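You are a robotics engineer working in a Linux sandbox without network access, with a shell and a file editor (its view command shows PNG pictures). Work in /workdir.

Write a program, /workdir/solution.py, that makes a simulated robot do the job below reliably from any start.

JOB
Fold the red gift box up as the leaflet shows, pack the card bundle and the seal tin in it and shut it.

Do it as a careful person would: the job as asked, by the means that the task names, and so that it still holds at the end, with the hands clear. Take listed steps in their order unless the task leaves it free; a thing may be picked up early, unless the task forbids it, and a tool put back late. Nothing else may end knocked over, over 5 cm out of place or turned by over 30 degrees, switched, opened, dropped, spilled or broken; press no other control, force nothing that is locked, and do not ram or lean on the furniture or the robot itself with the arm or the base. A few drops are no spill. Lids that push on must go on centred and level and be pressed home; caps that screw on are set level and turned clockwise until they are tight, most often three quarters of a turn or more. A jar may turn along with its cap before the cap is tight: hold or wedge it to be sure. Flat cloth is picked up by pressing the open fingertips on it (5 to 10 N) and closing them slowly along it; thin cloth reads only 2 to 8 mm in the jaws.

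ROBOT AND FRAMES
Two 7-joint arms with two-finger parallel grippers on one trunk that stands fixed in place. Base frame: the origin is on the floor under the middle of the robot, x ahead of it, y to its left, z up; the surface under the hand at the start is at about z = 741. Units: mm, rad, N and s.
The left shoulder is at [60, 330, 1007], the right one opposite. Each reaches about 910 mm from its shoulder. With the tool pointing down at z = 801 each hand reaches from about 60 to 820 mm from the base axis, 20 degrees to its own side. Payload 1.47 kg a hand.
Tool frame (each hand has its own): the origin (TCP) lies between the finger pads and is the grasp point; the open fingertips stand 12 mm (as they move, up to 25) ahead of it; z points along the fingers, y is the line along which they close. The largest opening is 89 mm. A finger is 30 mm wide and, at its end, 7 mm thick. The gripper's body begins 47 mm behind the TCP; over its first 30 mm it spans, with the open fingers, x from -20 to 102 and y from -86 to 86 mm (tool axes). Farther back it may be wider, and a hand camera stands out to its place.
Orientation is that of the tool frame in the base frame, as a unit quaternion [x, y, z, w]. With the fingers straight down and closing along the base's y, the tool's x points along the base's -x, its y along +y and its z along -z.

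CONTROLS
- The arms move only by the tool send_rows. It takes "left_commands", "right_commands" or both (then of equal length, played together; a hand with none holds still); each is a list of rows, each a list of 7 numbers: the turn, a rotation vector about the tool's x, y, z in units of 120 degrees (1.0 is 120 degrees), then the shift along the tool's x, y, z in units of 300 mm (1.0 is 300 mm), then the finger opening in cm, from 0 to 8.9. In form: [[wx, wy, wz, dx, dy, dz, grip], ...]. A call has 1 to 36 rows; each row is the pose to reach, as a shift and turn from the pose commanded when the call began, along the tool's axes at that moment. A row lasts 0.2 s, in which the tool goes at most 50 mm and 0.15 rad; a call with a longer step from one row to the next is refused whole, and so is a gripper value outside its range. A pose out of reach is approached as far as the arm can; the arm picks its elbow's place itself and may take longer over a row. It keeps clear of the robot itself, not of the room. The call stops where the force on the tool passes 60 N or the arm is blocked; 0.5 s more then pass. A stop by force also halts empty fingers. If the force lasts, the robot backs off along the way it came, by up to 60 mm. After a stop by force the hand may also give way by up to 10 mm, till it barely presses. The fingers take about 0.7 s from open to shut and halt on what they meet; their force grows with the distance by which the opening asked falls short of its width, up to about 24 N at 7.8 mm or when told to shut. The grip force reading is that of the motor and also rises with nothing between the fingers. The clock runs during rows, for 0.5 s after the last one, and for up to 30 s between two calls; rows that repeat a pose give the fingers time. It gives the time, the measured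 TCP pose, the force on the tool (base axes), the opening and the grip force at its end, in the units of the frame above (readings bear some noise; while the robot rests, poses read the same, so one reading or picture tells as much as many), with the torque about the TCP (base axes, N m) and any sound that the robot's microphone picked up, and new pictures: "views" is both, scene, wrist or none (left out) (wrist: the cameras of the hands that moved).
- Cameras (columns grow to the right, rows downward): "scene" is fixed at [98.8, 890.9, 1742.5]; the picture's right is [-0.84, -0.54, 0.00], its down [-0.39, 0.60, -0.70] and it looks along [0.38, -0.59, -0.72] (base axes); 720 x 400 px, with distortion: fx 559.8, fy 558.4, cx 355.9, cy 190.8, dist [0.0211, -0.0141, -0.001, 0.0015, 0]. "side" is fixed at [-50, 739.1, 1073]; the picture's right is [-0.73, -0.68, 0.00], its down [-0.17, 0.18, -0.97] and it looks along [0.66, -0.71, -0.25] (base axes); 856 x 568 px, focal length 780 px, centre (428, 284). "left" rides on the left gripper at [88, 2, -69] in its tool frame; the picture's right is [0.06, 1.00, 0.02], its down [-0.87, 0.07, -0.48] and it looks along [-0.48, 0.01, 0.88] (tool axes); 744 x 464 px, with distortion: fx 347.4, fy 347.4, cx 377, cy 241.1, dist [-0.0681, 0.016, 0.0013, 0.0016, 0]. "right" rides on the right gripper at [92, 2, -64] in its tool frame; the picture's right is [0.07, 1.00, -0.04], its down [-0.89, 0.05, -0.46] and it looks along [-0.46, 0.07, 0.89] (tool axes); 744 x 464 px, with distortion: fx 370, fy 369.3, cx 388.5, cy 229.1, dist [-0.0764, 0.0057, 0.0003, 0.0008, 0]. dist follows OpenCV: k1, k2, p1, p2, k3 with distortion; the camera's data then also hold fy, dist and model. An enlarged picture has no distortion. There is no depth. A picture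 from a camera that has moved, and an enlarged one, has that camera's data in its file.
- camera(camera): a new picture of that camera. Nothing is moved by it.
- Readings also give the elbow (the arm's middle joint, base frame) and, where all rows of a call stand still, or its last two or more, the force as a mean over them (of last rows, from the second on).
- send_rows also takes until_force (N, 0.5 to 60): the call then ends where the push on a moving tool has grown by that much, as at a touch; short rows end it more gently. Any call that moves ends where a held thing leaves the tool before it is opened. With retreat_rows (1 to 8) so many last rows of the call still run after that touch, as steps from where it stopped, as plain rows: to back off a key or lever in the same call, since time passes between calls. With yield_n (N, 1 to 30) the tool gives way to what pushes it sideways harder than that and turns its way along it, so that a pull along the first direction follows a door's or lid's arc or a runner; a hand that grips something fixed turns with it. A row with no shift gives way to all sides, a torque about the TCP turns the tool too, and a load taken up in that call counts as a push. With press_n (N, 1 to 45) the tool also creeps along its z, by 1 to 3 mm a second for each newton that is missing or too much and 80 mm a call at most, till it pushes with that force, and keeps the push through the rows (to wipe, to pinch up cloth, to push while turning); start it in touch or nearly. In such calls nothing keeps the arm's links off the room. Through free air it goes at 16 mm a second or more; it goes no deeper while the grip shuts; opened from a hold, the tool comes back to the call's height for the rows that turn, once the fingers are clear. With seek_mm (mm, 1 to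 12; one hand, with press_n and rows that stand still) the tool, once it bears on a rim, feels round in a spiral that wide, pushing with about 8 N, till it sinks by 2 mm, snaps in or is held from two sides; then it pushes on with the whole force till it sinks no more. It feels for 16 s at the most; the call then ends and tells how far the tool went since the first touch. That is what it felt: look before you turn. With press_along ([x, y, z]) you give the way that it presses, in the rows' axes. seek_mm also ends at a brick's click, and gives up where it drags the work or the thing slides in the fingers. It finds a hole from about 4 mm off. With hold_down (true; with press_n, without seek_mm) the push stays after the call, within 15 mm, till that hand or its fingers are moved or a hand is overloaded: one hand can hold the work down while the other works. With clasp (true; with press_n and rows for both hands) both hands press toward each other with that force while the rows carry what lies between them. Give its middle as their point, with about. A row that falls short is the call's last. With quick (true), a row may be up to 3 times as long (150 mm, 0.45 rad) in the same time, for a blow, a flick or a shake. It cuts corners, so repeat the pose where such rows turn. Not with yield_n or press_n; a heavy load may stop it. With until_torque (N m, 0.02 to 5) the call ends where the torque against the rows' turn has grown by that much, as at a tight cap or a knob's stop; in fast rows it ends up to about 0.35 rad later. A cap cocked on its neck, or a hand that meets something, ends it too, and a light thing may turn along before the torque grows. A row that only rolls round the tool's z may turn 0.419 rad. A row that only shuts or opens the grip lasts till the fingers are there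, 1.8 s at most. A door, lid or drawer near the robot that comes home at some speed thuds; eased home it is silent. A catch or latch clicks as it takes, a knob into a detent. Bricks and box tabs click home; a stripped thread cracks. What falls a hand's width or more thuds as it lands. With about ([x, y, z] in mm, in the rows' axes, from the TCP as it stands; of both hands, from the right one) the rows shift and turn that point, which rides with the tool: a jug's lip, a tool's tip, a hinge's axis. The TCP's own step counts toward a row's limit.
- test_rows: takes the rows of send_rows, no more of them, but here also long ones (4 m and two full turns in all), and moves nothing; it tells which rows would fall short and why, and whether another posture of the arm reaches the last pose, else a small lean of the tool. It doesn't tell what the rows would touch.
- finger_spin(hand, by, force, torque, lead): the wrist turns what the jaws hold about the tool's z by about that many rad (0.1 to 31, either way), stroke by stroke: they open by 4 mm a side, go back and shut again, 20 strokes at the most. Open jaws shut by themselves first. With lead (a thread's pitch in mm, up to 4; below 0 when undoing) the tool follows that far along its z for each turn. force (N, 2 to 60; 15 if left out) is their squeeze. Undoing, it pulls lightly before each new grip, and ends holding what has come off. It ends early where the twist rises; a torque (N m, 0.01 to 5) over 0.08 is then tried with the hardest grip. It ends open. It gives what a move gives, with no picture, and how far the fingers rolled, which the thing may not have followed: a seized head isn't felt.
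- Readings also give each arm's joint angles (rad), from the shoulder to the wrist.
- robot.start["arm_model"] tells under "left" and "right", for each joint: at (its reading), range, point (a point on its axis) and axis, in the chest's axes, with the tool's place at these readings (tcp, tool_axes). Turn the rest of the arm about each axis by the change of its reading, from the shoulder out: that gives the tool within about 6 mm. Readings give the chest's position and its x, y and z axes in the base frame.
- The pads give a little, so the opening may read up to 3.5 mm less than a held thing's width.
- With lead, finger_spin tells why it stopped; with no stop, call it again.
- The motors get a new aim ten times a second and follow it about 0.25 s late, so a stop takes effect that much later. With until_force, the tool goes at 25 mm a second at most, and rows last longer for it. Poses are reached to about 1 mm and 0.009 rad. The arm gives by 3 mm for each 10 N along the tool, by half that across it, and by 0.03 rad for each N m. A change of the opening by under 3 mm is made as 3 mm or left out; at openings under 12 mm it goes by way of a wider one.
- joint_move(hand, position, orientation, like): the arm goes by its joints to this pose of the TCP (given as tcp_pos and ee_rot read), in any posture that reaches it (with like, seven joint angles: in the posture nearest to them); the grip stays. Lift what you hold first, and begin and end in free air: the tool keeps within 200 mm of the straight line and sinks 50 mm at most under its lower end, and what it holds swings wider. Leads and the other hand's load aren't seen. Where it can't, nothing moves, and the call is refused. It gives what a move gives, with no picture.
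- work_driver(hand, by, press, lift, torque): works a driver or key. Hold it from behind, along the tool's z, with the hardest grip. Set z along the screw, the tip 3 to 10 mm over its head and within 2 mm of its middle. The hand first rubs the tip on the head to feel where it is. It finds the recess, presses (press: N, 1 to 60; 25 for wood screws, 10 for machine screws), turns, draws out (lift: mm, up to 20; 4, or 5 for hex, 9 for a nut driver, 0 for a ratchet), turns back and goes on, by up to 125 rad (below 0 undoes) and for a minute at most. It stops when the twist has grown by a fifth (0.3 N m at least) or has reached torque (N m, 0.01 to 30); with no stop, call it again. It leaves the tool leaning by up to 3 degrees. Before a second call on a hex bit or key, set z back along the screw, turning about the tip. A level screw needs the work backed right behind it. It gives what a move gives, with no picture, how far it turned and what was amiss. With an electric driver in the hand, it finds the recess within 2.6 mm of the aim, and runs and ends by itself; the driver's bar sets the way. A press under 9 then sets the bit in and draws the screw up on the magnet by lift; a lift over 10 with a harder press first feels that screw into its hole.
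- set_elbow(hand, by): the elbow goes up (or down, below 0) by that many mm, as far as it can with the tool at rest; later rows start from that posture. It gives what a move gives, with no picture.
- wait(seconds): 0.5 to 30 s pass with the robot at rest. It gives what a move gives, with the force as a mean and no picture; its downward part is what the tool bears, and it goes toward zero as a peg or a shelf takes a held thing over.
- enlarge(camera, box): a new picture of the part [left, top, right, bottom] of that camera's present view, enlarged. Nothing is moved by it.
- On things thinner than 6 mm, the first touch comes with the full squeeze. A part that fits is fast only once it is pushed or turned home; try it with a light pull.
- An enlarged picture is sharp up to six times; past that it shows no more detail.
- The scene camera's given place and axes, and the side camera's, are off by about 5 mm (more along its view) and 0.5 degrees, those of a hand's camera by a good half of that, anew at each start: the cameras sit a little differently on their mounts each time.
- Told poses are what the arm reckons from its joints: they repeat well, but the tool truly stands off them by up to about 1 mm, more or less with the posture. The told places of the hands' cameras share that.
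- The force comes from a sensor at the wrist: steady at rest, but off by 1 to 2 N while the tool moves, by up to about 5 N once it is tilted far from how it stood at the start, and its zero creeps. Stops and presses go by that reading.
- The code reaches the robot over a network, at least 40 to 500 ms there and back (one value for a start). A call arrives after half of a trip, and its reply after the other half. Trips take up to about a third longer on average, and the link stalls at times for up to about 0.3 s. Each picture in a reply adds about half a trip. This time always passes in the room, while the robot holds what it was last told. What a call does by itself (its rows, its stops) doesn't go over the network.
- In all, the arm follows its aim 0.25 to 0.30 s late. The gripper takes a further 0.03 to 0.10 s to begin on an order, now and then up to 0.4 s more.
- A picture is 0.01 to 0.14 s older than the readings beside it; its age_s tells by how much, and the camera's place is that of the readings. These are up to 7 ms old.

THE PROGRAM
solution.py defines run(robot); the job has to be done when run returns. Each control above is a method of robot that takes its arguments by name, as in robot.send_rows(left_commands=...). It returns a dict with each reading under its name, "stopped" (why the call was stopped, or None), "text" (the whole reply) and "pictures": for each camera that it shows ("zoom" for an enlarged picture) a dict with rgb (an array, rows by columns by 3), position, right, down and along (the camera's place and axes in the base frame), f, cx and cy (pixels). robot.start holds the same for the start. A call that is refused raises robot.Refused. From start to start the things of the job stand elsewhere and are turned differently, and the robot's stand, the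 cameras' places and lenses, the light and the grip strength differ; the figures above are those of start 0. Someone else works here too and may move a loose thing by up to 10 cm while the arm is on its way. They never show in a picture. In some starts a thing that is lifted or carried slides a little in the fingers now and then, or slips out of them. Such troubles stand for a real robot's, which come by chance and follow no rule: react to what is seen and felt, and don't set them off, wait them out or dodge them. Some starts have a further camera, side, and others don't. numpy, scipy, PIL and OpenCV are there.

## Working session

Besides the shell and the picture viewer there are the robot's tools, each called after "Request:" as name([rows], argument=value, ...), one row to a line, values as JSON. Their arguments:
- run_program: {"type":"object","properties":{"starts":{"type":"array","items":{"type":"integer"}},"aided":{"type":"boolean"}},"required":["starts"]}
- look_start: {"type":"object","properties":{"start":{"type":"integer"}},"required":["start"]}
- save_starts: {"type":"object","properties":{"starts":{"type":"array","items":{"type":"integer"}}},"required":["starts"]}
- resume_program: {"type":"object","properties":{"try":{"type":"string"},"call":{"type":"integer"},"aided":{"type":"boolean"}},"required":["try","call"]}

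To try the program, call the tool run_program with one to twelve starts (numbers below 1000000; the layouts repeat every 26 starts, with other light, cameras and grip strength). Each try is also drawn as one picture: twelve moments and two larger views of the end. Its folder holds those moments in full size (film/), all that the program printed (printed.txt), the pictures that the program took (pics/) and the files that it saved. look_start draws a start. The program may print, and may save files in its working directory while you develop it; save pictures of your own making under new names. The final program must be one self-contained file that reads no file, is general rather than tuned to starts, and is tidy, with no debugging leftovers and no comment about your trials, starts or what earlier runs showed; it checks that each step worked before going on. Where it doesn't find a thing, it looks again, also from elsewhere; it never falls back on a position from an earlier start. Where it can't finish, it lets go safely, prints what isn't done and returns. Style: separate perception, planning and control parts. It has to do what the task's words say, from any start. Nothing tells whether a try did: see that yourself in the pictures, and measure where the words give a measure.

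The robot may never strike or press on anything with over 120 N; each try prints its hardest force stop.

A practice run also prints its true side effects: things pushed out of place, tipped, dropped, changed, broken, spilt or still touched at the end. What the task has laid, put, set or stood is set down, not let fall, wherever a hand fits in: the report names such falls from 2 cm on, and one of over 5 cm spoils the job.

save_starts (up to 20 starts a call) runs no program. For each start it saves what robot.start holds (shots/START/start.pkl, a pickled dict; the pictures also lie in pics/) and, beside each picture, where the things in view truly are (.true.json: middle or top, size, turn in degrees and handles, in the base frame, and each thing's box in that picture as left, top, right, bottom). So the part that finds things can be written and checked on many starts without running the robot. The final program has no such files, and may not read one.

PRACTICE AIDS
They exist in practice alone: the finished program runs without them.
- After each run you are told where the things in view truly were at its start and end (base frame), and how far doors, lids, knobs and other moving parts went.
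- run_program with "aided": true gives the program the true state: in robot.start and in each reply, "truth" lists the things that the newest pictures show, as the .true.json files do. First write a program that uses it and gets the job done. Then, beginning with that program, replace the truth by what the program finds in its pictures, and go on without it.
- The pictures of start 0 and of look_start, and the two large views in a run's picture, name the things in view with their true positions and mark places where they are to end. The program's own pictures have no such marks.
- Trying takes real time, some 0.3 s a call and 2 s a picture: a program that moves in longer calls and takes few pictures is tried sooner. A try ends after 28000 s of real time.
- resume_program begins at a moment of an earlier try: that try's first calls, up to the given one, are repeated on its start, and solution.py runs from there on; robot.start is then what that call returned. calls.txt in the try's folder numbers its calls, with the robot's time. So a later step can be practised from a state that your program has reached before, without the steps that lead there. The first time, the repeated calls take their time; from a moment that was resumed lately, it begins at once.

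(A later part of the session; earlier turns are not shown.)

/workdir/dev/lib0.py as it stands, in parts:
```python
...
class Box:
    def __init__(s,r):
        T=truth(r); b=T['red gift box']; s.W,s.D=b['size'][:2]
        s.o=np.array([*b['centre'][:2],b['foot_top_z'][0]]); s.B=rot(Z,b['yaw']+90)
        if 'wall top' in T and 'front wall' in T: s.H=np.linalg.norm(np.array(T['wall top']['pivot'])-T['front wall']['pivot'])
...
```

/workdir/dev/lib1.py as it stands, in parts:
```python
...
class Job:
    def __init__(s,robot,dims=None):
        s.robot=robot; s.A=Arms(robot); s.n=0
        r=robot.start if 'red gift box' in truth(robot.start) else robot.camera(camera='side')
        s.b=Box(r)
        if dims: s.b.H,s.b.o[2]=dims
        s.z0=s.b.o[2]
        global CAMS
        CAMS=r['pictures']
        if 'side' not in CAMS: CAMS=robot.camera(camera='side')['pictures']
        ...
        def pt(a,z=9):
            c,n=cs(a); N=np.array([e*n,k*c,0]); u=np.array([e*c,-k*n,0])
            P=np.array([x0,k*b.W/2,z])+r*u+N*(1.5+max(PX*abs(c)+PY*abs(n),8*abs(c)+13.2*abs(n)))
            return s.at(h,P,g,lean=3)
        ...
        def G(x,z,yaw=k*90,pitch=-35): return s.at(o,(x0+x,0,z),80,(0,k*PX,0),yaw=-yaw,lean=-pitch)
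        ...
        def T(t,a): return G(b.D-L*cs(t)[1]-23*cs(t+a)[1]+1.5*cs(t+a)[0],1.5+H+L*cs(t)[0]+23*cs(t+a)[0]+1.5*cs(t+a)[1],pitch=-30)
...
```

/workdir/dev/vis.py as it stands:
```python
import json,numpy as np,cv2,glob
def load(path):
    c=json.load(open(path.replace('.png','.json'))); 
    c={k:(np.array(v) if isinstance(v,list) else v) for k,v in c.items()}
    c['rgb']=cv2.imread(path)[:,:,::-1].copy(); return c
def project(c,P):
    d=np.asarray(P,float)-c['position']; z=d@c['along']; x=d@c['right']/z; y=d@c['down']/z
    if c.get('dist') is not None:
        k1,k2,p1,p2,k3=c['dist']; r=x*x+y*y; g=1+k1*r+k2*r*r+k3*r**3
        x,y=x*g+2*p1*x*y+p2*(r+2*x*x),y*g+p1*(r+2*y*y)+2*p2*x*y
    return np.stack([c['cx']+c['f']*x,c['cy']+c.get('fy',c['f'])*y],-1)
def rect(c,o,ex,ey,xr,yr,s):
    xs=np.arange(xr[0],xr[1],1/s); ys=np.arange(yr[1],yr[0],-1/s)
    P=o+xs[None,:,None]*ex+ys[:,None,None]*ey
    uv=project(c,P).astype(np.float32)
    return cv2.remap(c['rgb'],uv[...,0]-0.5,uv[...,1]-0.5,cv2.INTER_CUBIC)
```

View /workdir/runs/028_start0/film.png

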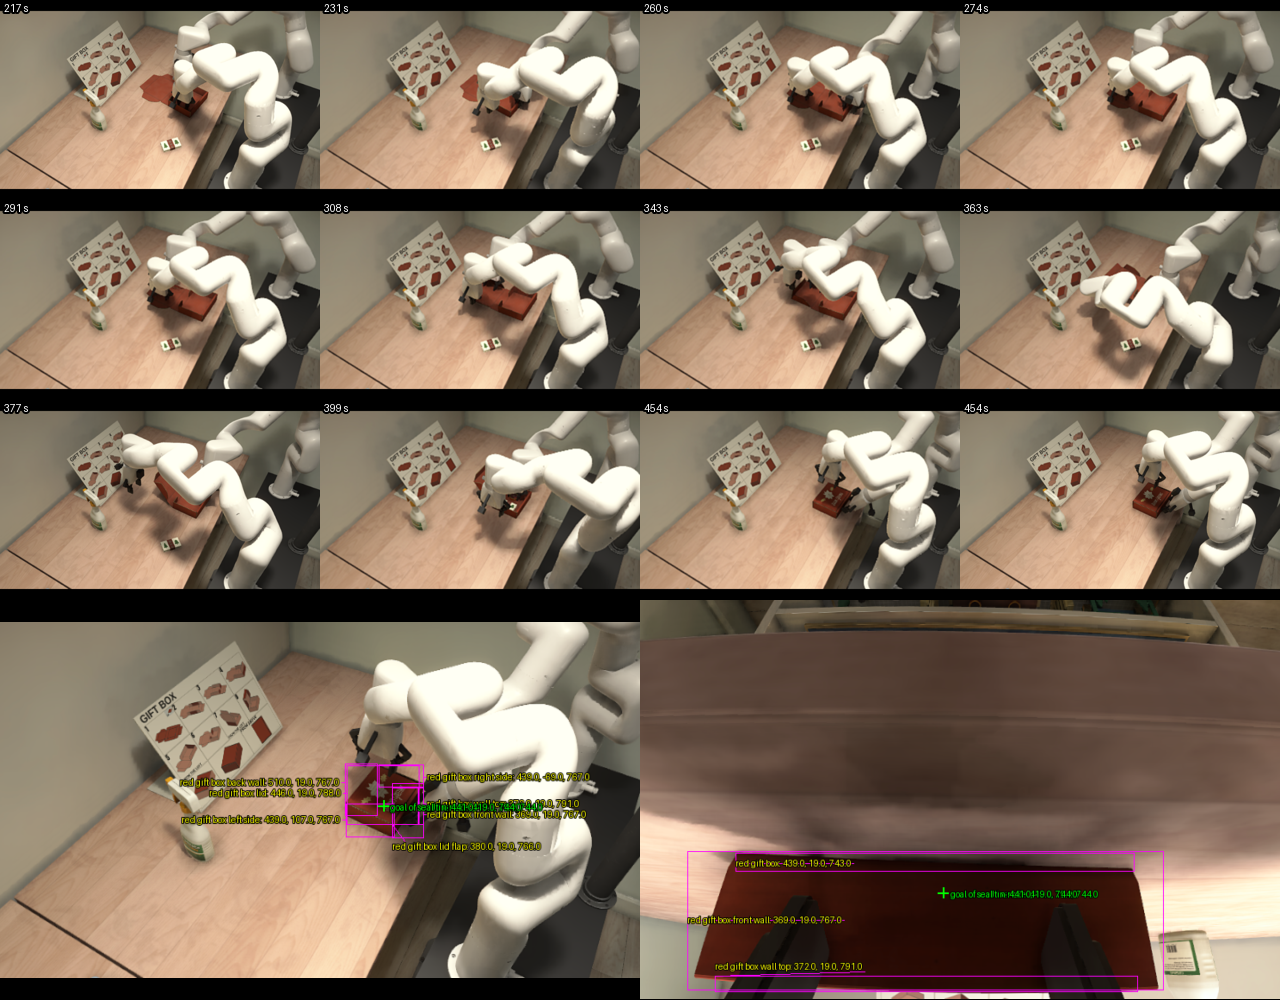

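```bash
cd /workdir; cat > /tmp/comp.py <<'E'
import pickle,glob,numpy as np
from scipy.spatial.transform import Rotation as Rot
from scipy.optimize import nnls
np.set_printoptions(precision=2,suppress=True,linewidth=200)
S=pickle.load(open('shots/0/start.pkl','rb'))
print([k for k in S]); print(S['arm_model'])
E
python /tmp/comp.py; python - <<'E'
import pickle
D=pickle.load(open('/workdir/runs/028_start0/data.pkl','rb'))
print(D[3])
E
```

```text
['stopped', 'text', 'clock', 'left_tcp_pos', 'left_ee_rot', 'left_contact_force', 'left_moment', 'left_width', 'left_gripper_force', 'left_joint angles', 'left_elbow', 'right_tcp_pos', 'right_ee_rot', 'right_contact_force', 'right_moment', 'right_width', 'right_gripper_force', 'right_joint angles', 'right_elbow', 'chest position', 'chest axes', 'pictures', 'arm_model']
{'left': {'at': [1.29346, -0.37088, -0.80948, 1.99421, -0.26773, 1.41267, -2.58221], 'range': [[-3.05433, 3.05433], [-2.02458, 2.05949], [-3.05433, 3.05433], [-0.05236, 3.15905], [-3.05433, 3.05433], [-1.65806, 3.10669], [-3.05433, 3.05433]], 'point': [[60.0, 330.0, 0.0], [60.0, 330.0, 0.0], [30.9, 432.1, 273.1], [76.7, 410.1, 286.2], [383.8, 241.1, 306.9], [383.8, 241.1, 306.9], [448.3, 200.4, 210.1]], 'axis': [[0.0, 0.0, -1.0], [0.9618, 0.2738, 0.0], [0.0992, -0.3486, -0.932], [0.4788, 0.8378, -0.2624], [-0.836, 0.5263, 0.155], [0.5326, 0.8463, -0.0011], [-0.0015, 0.0023, 1.0]], 'slides': [False, False, False, False, False, False, False], 'tcp': [448.5, 200.0, 60.3], 'tool_axes': [[-1.0, 0.0023, -0.0016], [0.0023, 1.0, -0.0023], [0.0015, -0.0023, -1.0]]}, 'right': {'at': [1.15454, -0.36128, -0.66602, 2.17171, -0.23003, 1.26624, -2.54993], 'range': [[-3.05433, 3.05433], [-2.02458, 2.05949], [-3.05433, 3.05433], [-0.05236, 3.15905], [-3.05433, 3.05433], [-1.65806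, 3.10669], [-3.05433, 3.05433]], 'point': [[60.0, -330.0, 0.0], [60.0, -330.0, 0.0], [18.1, -424.7, 274.1], [63.4, -402.5, 288.7], [363.4, -222.6, 258.0], [363.4, -222.6, 258.0], [426.5, -180.2, 161.0]], 'axis': [[0.0, 0.0, 1.0], [-0.9146, 0.4043, 0.0], [-0.1429, -0.3232, 0.9355], [-0.4854, 0.8466, 0.2184], [0.7922, 0.5316, -0.2998], [-0.557, 0.8305, 0.0009], [-0.0004, 0.0008, -1.0]], 'slides': [False, False, False, False, False, False, False], 'tcp': [426.4, -180.1, 11.2], 'tool_axes': [[-1.0, 0.0009, 0.0004], [0.0009, 1.0, 0.0008], [-0.0004, 0.0008, -1.0]]}}
('seat', {'left': (array([476.11382244, 199.75178099, 845.2752559 ]), array([[ 8.63075491e-02,  9.96194698e-01, -1.21297350e-02],
       [ 9.86499800e-01, -8.71557427e-02, -1.38643505e-01],
       [-1.39173101e-01, -3.44474657e-17, -9.90268069e-01]]), 0), 'right': (array([393.08444904,  30.93420111, 805.51382274]), array([[-8.71557427e-02, -9.96194698e-01, -5.53226996e-19],
       [-9.96194698e-01,  8.71557427e-02, -8.16443427e-19],
       [-8.61553523e-19, -4.79964067e-19, -1.00000000e+00]]), 0)}, {'stopped': None, 'text': "clock: 226.4\nleft_tcp_pos: [476.0, 199.8, 845.6]\nleft_ee_rot: [0.734, 0.675, -0.053, 0.046]\nleft_contact_force: [-0.2, -0.5, 0.2]\nleft_mean force: [-0.13, -0.38, 0.15]\nleft_moment: [0.08, 0.0, -0.01]\nleft_width: 0.0\nleft_gripper_force: 20.0\nleft_joint angles: [0.248, 0.065, 0.005, 2.354, 0.213, 0.714, 1.578]\nleft_elbow: [128.9, 312.0, 1295.9]\nright_tcp_pos: [396.4, 33.0, 816.4]\nright_ee_rot: [-0.675, 0.738, -0.003, 0.004]\nright_contact_force: [-1.0, -2.3, 18.2]\nright_mean force: [-0.75, -2.38, 17.88]\nright_moment: [-0.22, 0.0, 0.02]\nright_width: 0.0\nright_gripper_force: 18.2\nright_joint angles: [0.569, 0.307, 0.262, 2.135, -0.131, 0.707, 2.578]\nright_elbow: [168.1, -245.0, 1271.0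]\nright joints allow a turn about the tool's z of: [0.524, -6.283]\nchest position: [-0.2, -0.2, 1007.1]\nchest axes: [[1.0, 0.0, 0.0003], [0.0, 1.0, 0.0001], [-0.0003, -0.0001, 1.0]]\nheard: click, click", 'clock': 226.4, 'left_tcp_pos': [476.0, 199.8, 845.6], 'left_ee_rot': [0.734, 0.675, -0.053, 0.046], 'left_contact_force': [-0.2, -0.5, 0.2], 'left_mean force': [-0.13, -0.38, 0.15], 'left_moment': [0.08, 0.0, -0.01], 'left_width': 0.0, 'left_gripper_force': 20.0, 'left_joint angles': [0.248, 0.065, 0.005, 2.354, 0.213, 0.714, 1.578], 'left_elbow': [128.9, 312.0, 1295.9], 'right_tcp_pos': [396.4, 33.0, 816.4], 'right_ee_rot': [-0.675, 0.738, -0.003, 0.004], 'right_contact_force': [-1.0, -2.3, 18.2], 'right_mean force': [-0.75, -2.38, 17.88], 'right_moment': [-0.22, 0.0, 0.02], 'right_width': 0.0, 'right_gripper_force': 18.2, 'right_joint angles': [0.569, 0.307, 0.262, 2.135, -0.131, 0.707, 2.578], 'right_elbow': [168.1, -245.0, 1271.0], "right joints allow a turn about the tool's z of": [0.524, -6.283], 'chest position': [-0.2, -0.2, 1007.1], 'chest axes': [[1.0, 0.0, 0.0003], [0.0, 1.0, 0.0001], [-0.0003, -0.0001, 1.0]], 'heard': 'click, click'})
```

```bash
cd /workdir; python - <<'E'
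import cv2,numpy as np
ims=[cv2.resize(cv2.imread(f'shots/{n}/pics/000_right.png'),(372,232),interpolation=cv2.INTER_AREA) for n in range(1,13)]
cv2.imwrite('/tmp/m.png',np.vstack([np.hstack(ims[k:k+4]) for k in range(0,12,4)]))
E
```

```text
(no output)
```

View /tmp/m.png

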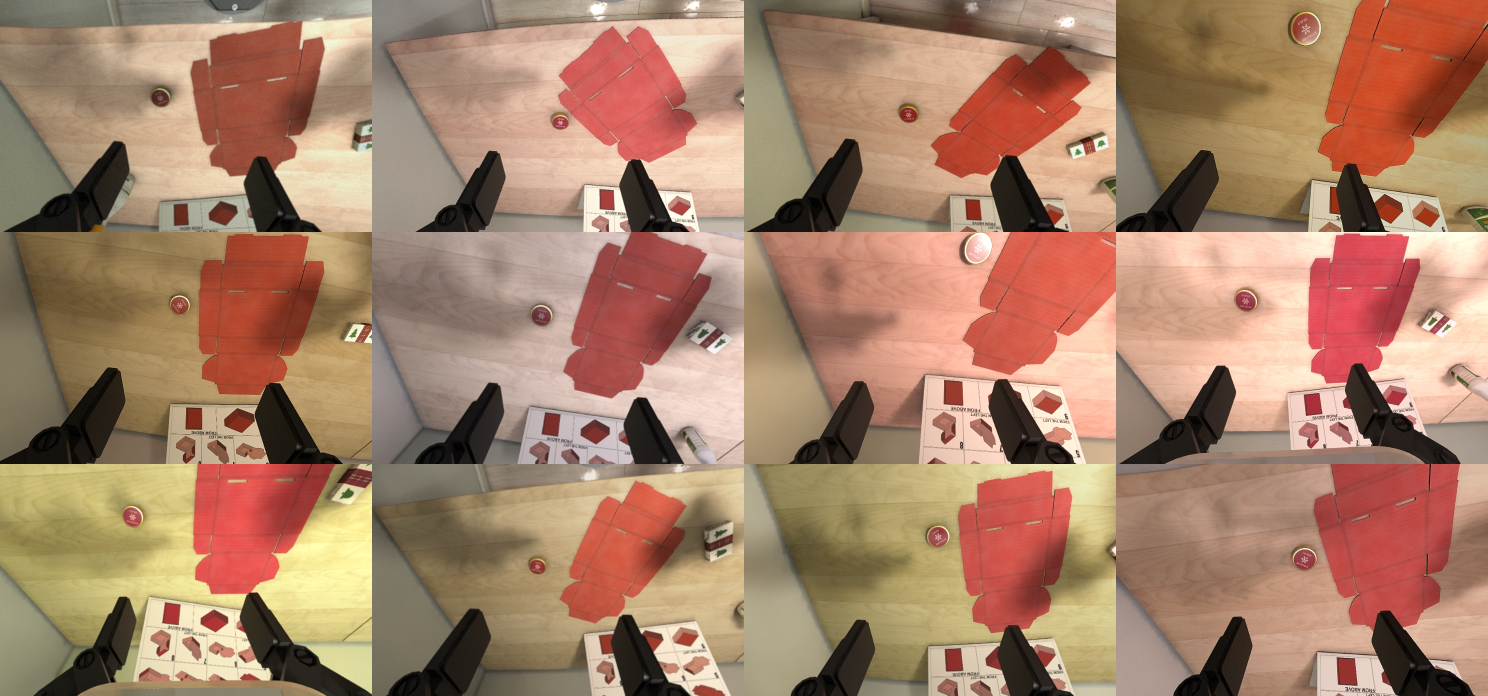

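```bash
cd /workdir; cat > /tmp/comp.py <<'E'
import pickle,glob,numpy as np
from scipy.spatial.transform import Rotation as Rot
from scipy.optimize import nnls
np.set_printoptions(precision=2,suppress=True,linewidth=200)
S=pickle.load(open('shots/0/start.pkl','rb'))
def jac(m,q):
    R=np.eye(3); t=np.zeros(3); ax=[]; pt=[]
    for a,p,q0,qi in zip(m['axis'],m['point'],m['at'],q):
        a=np.array(a); p=np.array(p); ax.append(R@a); pt.append(R@p+t)
        r=Rot.from_rotvec(a*(qi-q0)).as_matrix(); t=t+R@(p-r@p); R=R@r
    tcp=R@m['tcp']+t
    return np.array([[*np.cross(a,tcp-p),*a] for a,p in zip(ax,pt)]).T,tcp
A=[];B=[];tags=[];free=[]
for f in sorted(glob.glob('runs/*/data.pkl')):
    prev={}
    for tag,cmd,r in pickle.load(open(f,'rb')):
        for h in cmd:
            if h in prev and np.allclose(prev[h],cmd[h][0]): continue
            prev[h]=cmd[h][0]
            if r['stopped'] or 'out of reach' in r['text']: continue
            F=np.array(r[h+'_contact_force']); M=np.array(r[h+'_moment'])*1000
            J,tcp=jac(S['arm_model'][h],r[h+'_joint angles'])
            d=np.r_[np.array(r[h+'_tcp_pos'])-cmd[h][0],100*(Rot.from_quat(r[h+'_ee_rot'])*Rot.from_matrix(cmd[h][1].T)).as_rotvec()]
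            if np.linalg.norm(F)<1: free.append(d); continue
            if np.linalg.norm(F)<4: continue
            tau=J.T@np.r_[F,M]; G=J*tau; G[3:]*=100
            A.append(G);B.append(d);tags.append((f[5:8],tag,h,F))
A=np.array(A);B=np.array(B);print(A.shape,'free',np.median(free,0),np.median(np.abs(free),0))
ok=np.ones(len(A),bool)
for _ in range(4):
    c,_=nnls(A[ok].reshape(-1,7),B[ok].ravel()); e=A@c-B; ok=np.linalg.norm(e,axis=1)<3
print(c*1e6,ok.sum(),e[ok].std(0))
for t,b,x in list(zip(tags,B,e))[::4]: print(*t,b,x)
for q in ([0.248, 0.065, 0.005, 2.354, 0.213, 0.714, 1.578],[0.569, 0.307, 0.262, 2.135, -0.131, 0.707, 2.578]):
    J,tcp=jac(S['arm_model']['right'],q); print(tcp); print((J*c@J.T)[:3,:3])
E
python /tmp/comp.py
```

```text
(36, 6, 7) free [-0.2   0.3   0.09 -0.    0.    0.  ] [0.34 0.5  0.39 0.14 0.14 0.14]
[ 1.34  2.03  1.07  0.    4.37  4.22 36.79] 34 [0.68 0.63 0.98 0.48 0.7  0.33]
023 seat right [-1.  -4.1 18.5] [ 3.72  1.77 10.59 -0.04 -0.85 -0.18] [-0.09 -0.48 -2.55  0.97 -0.72  0.39]
023 pre right [-1.8 -9.4  2.8] [ 0.6  -7.56 -0.61 -1.41  0.28 -0.71] [ 1.12  0.11  0.52  0.62 -0.07  0.01]
023 pre left [-1.   6.7  1.1] [-0.2   5.36 -0.01  0.71 -0.14  0.85] [ 0.98  0.01 -0.42 -0.2   0.33 -0.41]
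023 lift left [6.9 2.4 0.1] [ 4.67  4.2   2.25  0.2  -1.4   0.6 ] [-0.8  -0.03  0.07  0.04  0.37 -0.38]
027 lower right [-1.7 -1.4  8.6] [ 0.9   1.    3.79  0.57 -0.28 -0.28] [ 0.31 -0.28 -0.5  -0.23 -0.24 -0.45]
028 press left [-3.1 -0.5 24.4] [ 5.69 -3.3  17.26 -0.52 -0.79  0.52] [ 0.58 -0.9  -0.76 -0.6  -2.   -0.22]
028 press right [-3.6 -1.  23.6] [ 4.84  3.47 16.56  0.38 -0.93 -0.54] [ 1.16  0.68  0.3   0.87 -1.7   0.04]
028 pre left [10.1 -0.3  2.8] [ 6.09  1.9   5.72 -0.2  -1.8   0.8 ] [-0.16 -0.26  1.27 -0.13 -0.24 -0.65]
028 hold left [4.1 0.2 6.5] [ 3.33  1.2   3.2  -0.25 -1.74  0.2 ] [-0.23 -0.93  0.58 -0.15  0.58 -0.07]
[ 476.54 -199.56 -161.3 ]
[[ 0.35 -0.11  0.21]
 [-0.11  0.48  0.05]
 [ 0.21  0.05  0.41]]
[ 396.95   32.81 -191.14]
[[ 0.5  -0.18  0.19]
 [-0.18  0.5   0.18]
 [ 0.19  0.18  0.49]]
```

```bash
cd /workdir; python - <<'E'
s=open('/tmp/comp.py').read()
s=s.replace("A.append(G);","""z=cmd[h][1][:,2]; Fz=z*(F@z)
            G=np.c_[G@np.array([1/1.5,1/1.5,1,1,1,1/.8,1/.8])*1e-6,np.r_[Fz,0,0,0],np.r_[F-Fz,0,0,0],np.r_[0,0,0,M*100e-6]] if SIMPLE else np.c_[G*1e-6,np.r_[Fz,0,0,0],np.r_[F-Fz,0,0,0],np.r_[0,0,0,M*100e-6]]
            A.append(G);""").replace("reshape(-1,7)","reshape(-1,A.shape[-1])").replace("c*1e6","c").replace("A=[];B","import sys; SIMPLE=int(sys.argv[1])\nA=[];B")
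s=s[:s.index("for q in")]
open('dev/comp.py','w').write(s)
E
python dev/comp.py 1; python dev/comp.py 0 | head -3
```

```text
(36, 6, 4) free [-0.2   0.3   0.09 -0.    0.    0.  ] [0.34 0.5  0.39 0.14 0.14 0.14]
[ 1.23  0.27  0.17 16.05] 35 [0.6  0.6  0.73 0.45 0.4  0.36]
023 seat right [-1.  -4.1 18.5] [ 3.72  1.77 10.59 -0.04 -0.85 -0.18] [-0.23 -0.28 -0.16  0.52 -0.22  0.16]
023 pre right [-1.8 -9.4  2.8] [ 0.6  -7.56 -0.61 -1.41  0.28 -0.71] [ 0.33 -0.2   0.7   0.59  0.01 -0.05]
023 pre left [-1.   6.7  1.1] [-0.2   5.36 -0.01  0.71 -0.14  0.85] [ 0.48  0.34 -0.28 -0.15  0.38 -0.3 ]
023 lift left [6.9 2.4 0.1] [ 4.67  4.2   2.25  0.2  -1.4   0.6 ] [-0.39 -0.65 -0.25  0.01  0.5  -0.23]
027 lower right [-1.7 -1.4  8.6] [ 0.9   1.    3.79  0.57 -0.28 -0.28] [ 0.01 -0.32  0.55 -0.84  0.03 -0.07]
028 press left [-3.1 -0.5 24.4] [ 5.69 -3.3  17.26 -0.52 -0.79  0.52] [-0.22 -0.34 -0.46  0.18 -0.74 -0.62]
028 press right [-3.6 -1.  23.6] [ 4.84  3.47 16.56  0.38 -0.93 -0.54] [ 0.01 -0.14  0.18  0.13 -0.36  0.5 ]
028 pre left [10.1 -0.3  2.8] [ 6.09  1.9   5.72 -0.2  -1.8   0.8 ] [ 0.38 -0.61  0.22 -0.11  0.18 -0.5 ]
028 hold left [4.1 0.2 6.5] [ 3.33  1.2   3.2  -0.25 -1.74  0.2 ] [ 0.77 -1.44  1.44 -0.09  0.69 -0.01]
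(36, 6, 10) free [-0.2   0.3   0.09 -0.    0.    0.  ] [0.34 0.5  0.39 0.14 0.14 0.14]
[ 0.92  0.98  1.1   1.01  3.05  1.81 18.27  0.25  0.16 14.01] 34 [0.54 0.56 0.64 0.43 0.34 0.34]
023 seat right [-1.  -4.1 18.5] [ 3.72  1.77 10.59 -0.04 -0.85 -0.18] [-0.29 -0.47 -0.39  0.54 -0.29  0.32]
```

```bash
cd /workdir; cat > /tmp/top.py <<'E'
import sys; sys.path.insert(0,'dev')
from vis import *
import pickle
ims=[]
for n in range(1,13):
    S=pickle.load(open(f'shots/{n}/start.pkl','rb')); T={}
    for f in glob.glob(f'shots/{n}/pics/*.true.json'):
        for t in json.load(open(f))['things']: T[t['name']]=t
    b=T['red gift box']; z=b['foot_top_z'][0]
    out=None
    for k in ('scene','right','left'):
        c=load(f'shots/{n}/pics/000_{k}.png')
        r=rect(c,np.array([0,0,z]),np.array([0,-1.,0]),np.array([1.,0,0]),(-480,480),(130,1080),0.39)
        if out is None: out=r
        else:
            m=r.max(2)>50
            if k=='left': m[:,187:]=0
            else: m[:,:120]=0
            out[m]=r[m]
    for x in range(200,1001,200): cv2.line(out,(180,int((1080-x)*.39)),(194,int((1080-x)*.39)),(0,0,255))
    cv2.putText(out,f"{n} {b['size'][:2]} {b['yaw']+90}",(5,15),0,.5,(0,0,255),2); ims.append(out[:,:,::-1])
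    print(n,b['centre'],S['left_tcp_pos'],S['right_tcp_pos'],S['left_ee_rot'],S['left_joint angles'][6],S['right_joint angles'][6],[k for k in T if 'box' not in k])
cv2.imwrite('/tmp/m.png',np.vstack([np.hstack(ims[k:k+4]) for k in range(0,12,4)]))
print({k:(v if k!='rgb' else v.shape) for k,v in S['pictures']['left'].items()})
E
python /tmp/top.py
```

```text
1 [486.0, -21.0, 738.0] [416.8, 201.4, 1053.9] [433.0, -162.7, 999.4] [0.0, 1.0, 0.0, 0.0] -2.499 -2.557 ['card bundle', 'seal tin']
2 [489.0, -80.0, 733.0] [425.9, 181.8, 1075.4] [403.6, -227.5, 1039.4] [0.001, 1.0, 0.0, 0.001] -2.435 -2.538 ['card bundle', 'seal tin']
3 [579.0, 41.0, 735.0] [429.9, 171.8, 1020.2] [423.4, -186.2, 1066.5] [-0.001, 1.0, 0.0, -0.001] -2.51 -2.555 ['card bundle', 'seal tin']
4 [460.0, -79.0, 738.0] [447.5, 120.0, 1000.8] [470.8, -296.3, 981.4] [0.0, 1.0, 0.001, 0.001] -2.635 -2.538 ['card bundle', 'seal tin']
5 [469.0, -49.0, 739.0] [441.3, 137.9, 989.8] [417.1, -199.7, 1075.7] [0.001, 1.0, 0.0, 0.0] -2.63 -2.316 ['card bundle', 'seal tin', 'stamp cleaner bottle']
6 [453.0, 1.0, 749.0] [415.4, 203.6, 1075.6] [435.9, -154.9, 1057.5] [0.0, 1.0, 0.001, 0.0] -2.503 -2.564 ['card bundle', 'seal tin']
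7 [516.0, -67.0, 747.0] [523.0, 219.0, 988.2] [560.6, -334.1, 1029.7] [-0.001, 1.0, 0.0, 0.0] -2.274 -2.566 ['card bundle', 'seal tin', 'stamp cleaner bottle']
8 [483.0, 6.0, 734.0] [426.4, 181.4, 1014.3] [434.1, -160.4, 1011.4] [0.0, 1.0, 0.001, 0.0] -2.503 -2.557 ['card bundle', 'seal tin']
9 [446.0, 96.0, 746.0] [382.8, 261.0, 1082.3] [457.0, -72.4, 1032.9] [0.0, 1.0, 0.0, 0.001] -2.716 -2.566 ['card bundle', 'seal tin']
10 [508.0, -7.0, 733.0] [422.3, 190.4, 1027.7] [425.9, -181.9, 1063.9] [-0.001, 1.0, 0.0, -0.001] -2.501 -2.559 ['card bundle', 'seal tin']
11 [431.0, -42.0, 735.0] [432.8, 164.0, 1047.7] [405.6, -222.9, 1042.8] [0.0, 1.0, 0.0, 0.0] -2.669 -2.539 ['card bundle', 'seal tin', 'stamp cleaner bottle']
12 [495.0, -60.0, 740.0] [517.1, 179.7, 984.6] [490.0, -218.7, 983.2] [0.0, 1.0, 0.001, 0.002] -2.819 -2.494 ['card bundle', 'seal tin']
{'position': array([ 428.4,  178.1, 1052.5]), 'right': array([-0.0542,  0.9984,  0.0146]), 'down': array([0.8466, 0.0382, 0.5308]), 'along': array([ 0.5295,  0.0411, -0.8474]), 'f': 289.4, 'cx': 394.3, 'cy': 236.6, 'fy': 290.1, 'dist': array([-0.0685,  0.0326, -0.0019,  0.0003,  0.    ]), 'model': 'radial', 'age_s': 0.109, 'rgb': (464, 744, 3)}
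```

View /tmp/m.png

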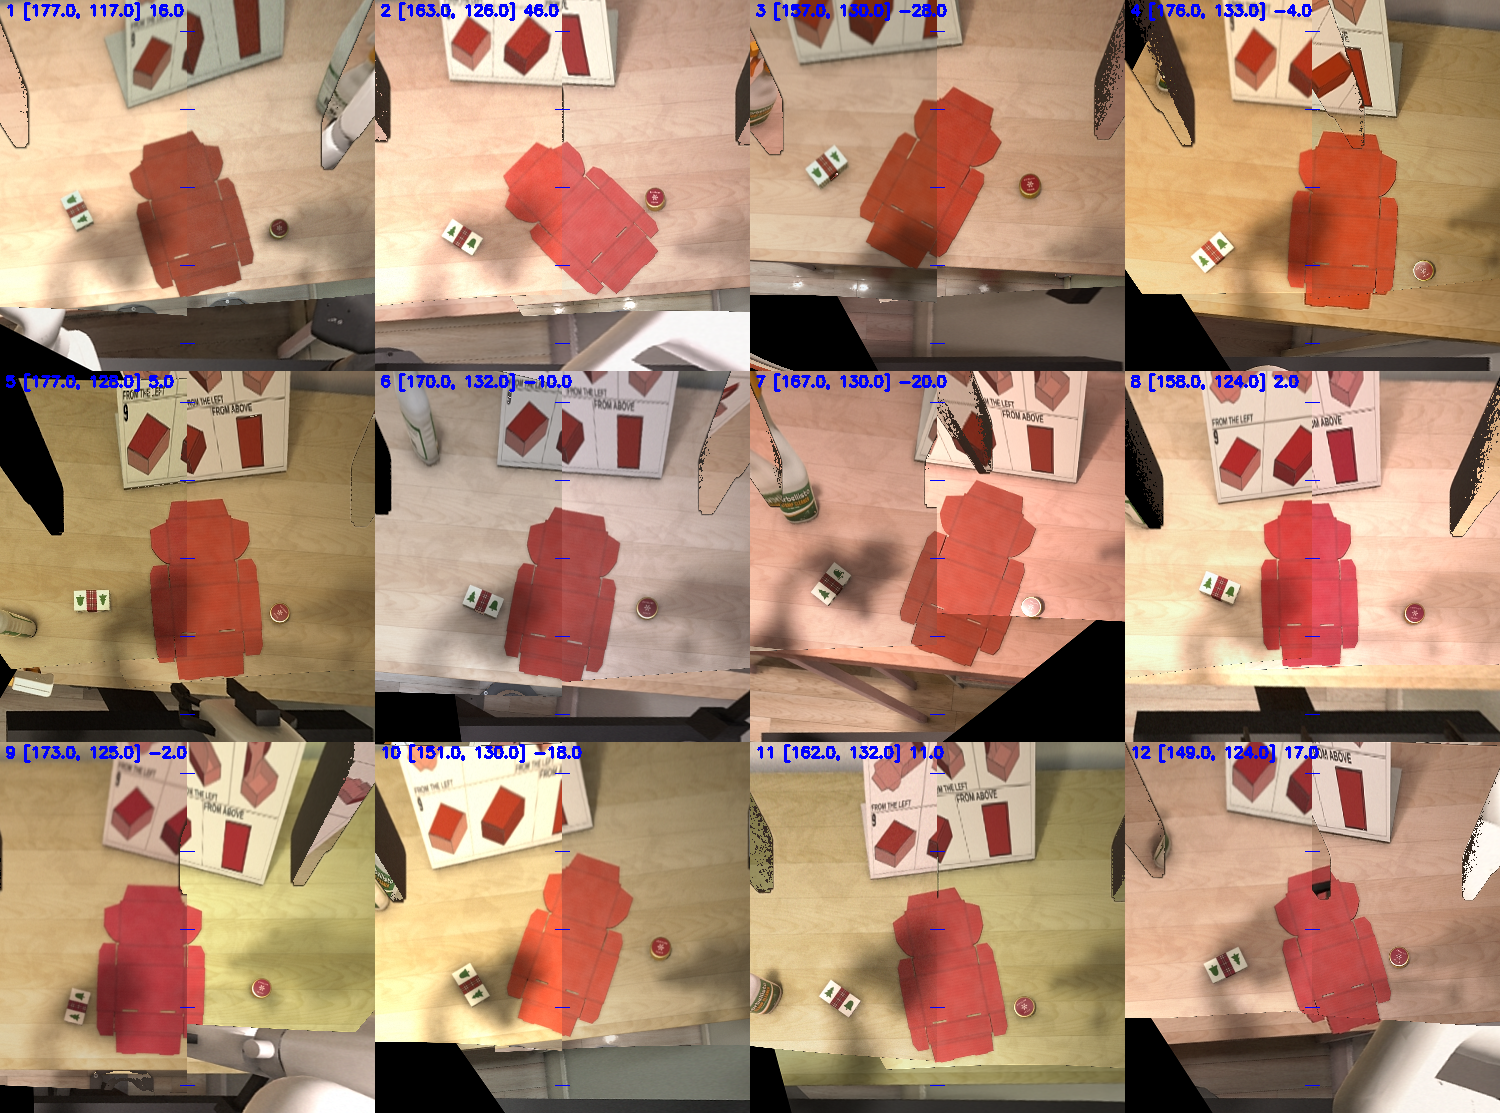

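```bash
cd /workdir; grep -h -B2 -A4 '^slide' runs/*/log.txt runs/*/printed.txt | cut -c1-200 | head -20; grep -v '^up\|^off\|^down' runs/019*/log.txt | cut -c1-170 | head -60; python - <<'E'
import cv2,numpy as np,os,sys
sys.path.insert(0,'dev')
from vis import *
ims=[]
for n in range(0,13):
    f=f'shots/{n}/pics/000_side.png'
    if not os.path.exists(f): continue
    c=load(f); u,v=project(c,[900,50,880]).astype(int)
    i=cv2.copyMakeBorder(c['rgb'][:,:,::-1],300,300,300,300,0)[v+300-140:v+300+140,u+300-180:u+300+180]
    ims.append(i)
ims=(ims+[ims[0]*0]*12)[:12]
cv2.imwrite('/tmp/m.png',np.vstack([np.hstack(ims[k:k+4]) for k in range(0,12,4)]))
E
```

```text
ready | l [-120.   187.7  238. ] F[ 0.  -0.1  0.1] w60.0 | r [  16.  -230.2  237.8] F[ 0.5 -0.3 -0.2] w60.0
press | l [-120.   187.6  238. ] F[ 0.5  0.1 -0.2] w60.0 | r [19.6  0.1  3. ] F[-0.5 -1.   5.5] w80.8
slide | l [-120.   187.6  238. ] F[ 0.3 -0.  -0.2] w60.0 | r [ 6.4 27.6  3. ] F[ 1.4 -1.8  5.1] w80.8
up | l [-119.9  187.6  237.9] F[ 0.4  0.1 -0.2] w60.0 | r [ 4.5 27.7 89. ] F[ 0.   0.  -0.3] w80.0
## 1 slid t 17.2 box [456.0, 21.0, 743.0] -106.0 0 bw=-0 fw=0 iw=-0 lbe=0 lfe=0 llw=0 ls=0 l=-0 rbe=0 rfe=0 rs=0 wt=-0
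up | l [ -0.2 148.8  79.8] F[0.8 0.  0.6] w0.0 | r [10.2 11.5 89.2] F[-0.1  0.1 -0.3] w80.0
press | l [ -0.3 149.2  80. ] F[ 0.1 -0.7  0.6] w0.0 | r [  0.1 -48.1   4.9] F[-0.8 -0.6 11.3] w61.5
--
ready | l [-120.   187.7  238. ] F[ 0.  -0.1  0.1] w60.0 | r [  16.  -230.2  237.8] F[ 0.5 -0.3 -0.2] w60.0
press | l [-120.2  187.5  238.1] F[ 0.4  0.1 -0.2] w60.0 | r [19.6  0.1  2.6] F[-1.  -1.3 13.7] w82.8
slide | l [-120.1  187.6  238.1] F[ 0.3  0.2 -0.2] w60.0 | r [ 6.9 26.8 -0.7] F[ 1.7 -3.9  9.3] w82.8
off | l [-120.   187.6  238. ] F[ 0.2 -0.  -0.2] w60.0 | r [ 7.  27.2  6.1] F[ 0.4  0.3 -0.2] w79.2 stopped in row 3 (right hand): the held thing left the tool; the commanded pose is now the measured 
up | l [-119.9  187.6  238. ] F[0.3 0.1 0. ] w60.0 | r [ 6.7 25.9 88.7] F[ 0.   0.3 -0.4] w79.2
## 1 slid t 18.9 box [456.0, 20.0, 743.0] -106.0 0 bw=-0 fw=0 iw=-0 lbe=0 lfe=0 llw=0 ls=0 l=0 rbe=0 rfe=0 rs=0 wt=-0
up | l [  0.4 150.1  80.4] F[ 0.5 -0.3  0.6] w0.0 | r [12.  10.7 88.4] F[ 0.1  0.4 -0.2] w79.2
pre | l [-159.6   95.4    0.8] F[-0.9  9.   4.3] w0.0 | r [ 10.6 -48.7   4.5] F[-3.1 -2.2 26. ] w63.2
a3 | l [-160.1   94.6    2.5] F[ 1.   5.  -0.7] w0.0 | r [ 10.6 -48.8   4.4] F[-3.1 -2.6 26.2] w63.2
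a20 | l [-157.1   93.6   26.4] F[-1.6  4.3 -1.4] w0.0 | r [ 10.5 -49.1   4.4] F[-2.9 -2.9 26.2] w63.2
a50 | l [-133.6   93.5   63.3] F[-4.8  8.1  1.6] w0.0 | r [ 10.7 -49.5   4.3] F[-2.8 -4.7 27.3] w63.5
a92 | l [-74.   94.3  86.2] F[-1.9  8.7  5.1] w0.0 | r [ 10.9 -49.6   4.3] F[-2.9 -4.9 27.1] w63.5
rel | l [-129.2  106.9   64.6] F[ 0.6 -0.2  0.1] w0.0 | r [ 10.9 -49.6   4.3] F[-3.  -4.4 27. ] w63.5
## 1 swung t 151.8 [459, 20] -105 0 bw=0 fw=39 iw=1 lbe=-7 lfe=78 llw=0 ls=80 l=0 rbe=-10 rfe=77 rlw=0 rs=80 wt=1
press | l [-129.4  106.9   64.7] F[ 0.2 -0.2  0. ] w0.0 | r [ 62.7 -47.9   4.7] F[-1.8 -1.4 17.8] w41.2
## 2 held t 157.1 [457, 18] -105 0
raise | l [-116.3   48.1   89.5] F[-0.6 -0.4  0. ] w44.0 | r [ 62.9 -45.5   4.7] F[-2.  -1.5 17.9] w41.5
## 3 raise t 160.5 [458, 18] -105 0 fw=80 iw=4 lfe=87 ls=78 rfe=87 rs=78 wt=5
roll | l [-56.2  47.6  62.9] F[0.5 0.1 6.1] w44.8 | r [ 63.  -45.4   4.7] F[-1.7 -1.3 17.7] w41.5
## 4 roll t 163.4 [458, 18] -105 0 fw=93 iw=14 lfe=107 ls=80 rfe=107 rs=80 wt=55
r 29.19856563139323
arc30 | l [-52.2  47.5  37.8] F[-1.1  2.   8.3] w38.0 | r [ 63.  -45.4   4.7] F[-1.5 -1.  17.7] w41.5
## 5 arc30 t 165.8 [458, 18] -105 0 fw=90 iw=15 lfe=91 ls=90 rfe=91 rs=90 wt=98
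arc | l [-57.3  47.4  28.9] F[-1.2  0.4  0.5] w25.2 | r [ 63.1 -45.6   5.2] F[ 0.2 -0.5  2.1] w40.0 stopped in row 7 (left hand): the held thing left the tool; the comman
## 6 arc t 168.7 [458, 18] -105 0 iw=43 lfe=90 rfe=90
relax | l [-57.4  47.4  28.9] F[0.4 0.4 0.2] w25.2 | r [ 63.1 -45.6   5.1] F[ 0.1 -0.9  2.4] w40.0
## 7 free t 171.8 [458, 18] -105 0
straddle | l [-64.9  47.7  23.9] F[-13.3   1.1  -3.5] w23.5 | r [-42.1 -46.5  12.8] F[14.1 -0.9  8.6] w65.2
30 | l [-65.6  46.7  24.2] F[-15.7   0.3   0.1] w26.5 | r [-45.8 -48.3   9.3] F[16.2 -0.4  2.7] w34.5
## 8 30 t 177.1 [462, 26] -95 0 iw=59 wt=97
free | l [-60.5  44.3   8.1] F[-18.    0.    8.1] w33.5 | r [-44.5 -51.3   6.8] F[19.2 -1.5  0.1] w34.8
both | l [-69.8  44.3   8.8] F[-20.1  -0.8   9.1] w18.5 | r [-53.6 -50.4   7.1] F[18.2 -1.3 -0.5] w19.2
## 9 14 t 181.3 [462, 26] -95 0 iw=108 ls=88 rs=89 wt=69
pinch | l [-72.   44.5   8.5] F[-20.3  -0.4   7.7] w17.5 | r [-56.6 -49.7   6.5] F[20.5  0.9 -3.2] w18.5
## 10 pinch t 182.9 [461, 27] -95 0 llw=0 wt=72
seat | l [-71.5  44.7   8.4] F[-22.6   0.5  16. ] w17.5 | r [-56.2 -49.4   6.6] F[18.  -3.5  4.4] w18.0
## 11 seat t 184.2 [461, 27] -95 0
open | l [-73.7  45.7  68.7] F[-22.3   0.5   5.2] w30.5 | r [-55.8 -52.3  67.7] F[22.3 -0.6 -5.8] w29.5
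## 12 front t 186.3 [461, 26] -95 0 iw=102 llw=0 ls=89 wt=77
press | l [  3.3 149.5  84.8] F[-0.2 -0.4  0.1] w0.0 | r [ -8.8 -49.1   4.7] F[-2.4 -1.5 12.8] w40.5
ear | l [44.8 57.5 12.5] F[ 0.7 -0.6  0.1] w0.0 | r [ -8.7 -49.1   4.7] F[-2.3 -1.6 12.8] w40.5
rel | l [107.7  72.4  72.9] F[-0.2 -0.  -0.4] w0.0 | r [ -8.7 -49.1   4.7] F[-1.7 -1.5 12.1] w40.5
## 13 ear t 200.8 [461, 27] -95 0 iw=100 lbe=83 wt=78
press | l [-5.7 47.4  5.9] F[ 1.  -1.6  5.2] w40.5 | r [   0.4 -150.1   79.8] F[ 0.  -0.2  0. ] w0.0
ear | l [-6.1 47.9  5.8] F[ 0.1 -0.7  5.8] w40.5 | r [ 41.  -57.8   9.2] F[-0.3  1.1  0.2] w0.0
rel | l [-6.2 47.9  5.9] F[ 0.4 -0.7  5.8] w40.5 | r [102.7 -71.3  70.7] F[-0.5  0.2  0.3] w0.0
## 14 ear t 215.9 [461, 27] -95 0 rbe=86 rlw=0 wt=79
```

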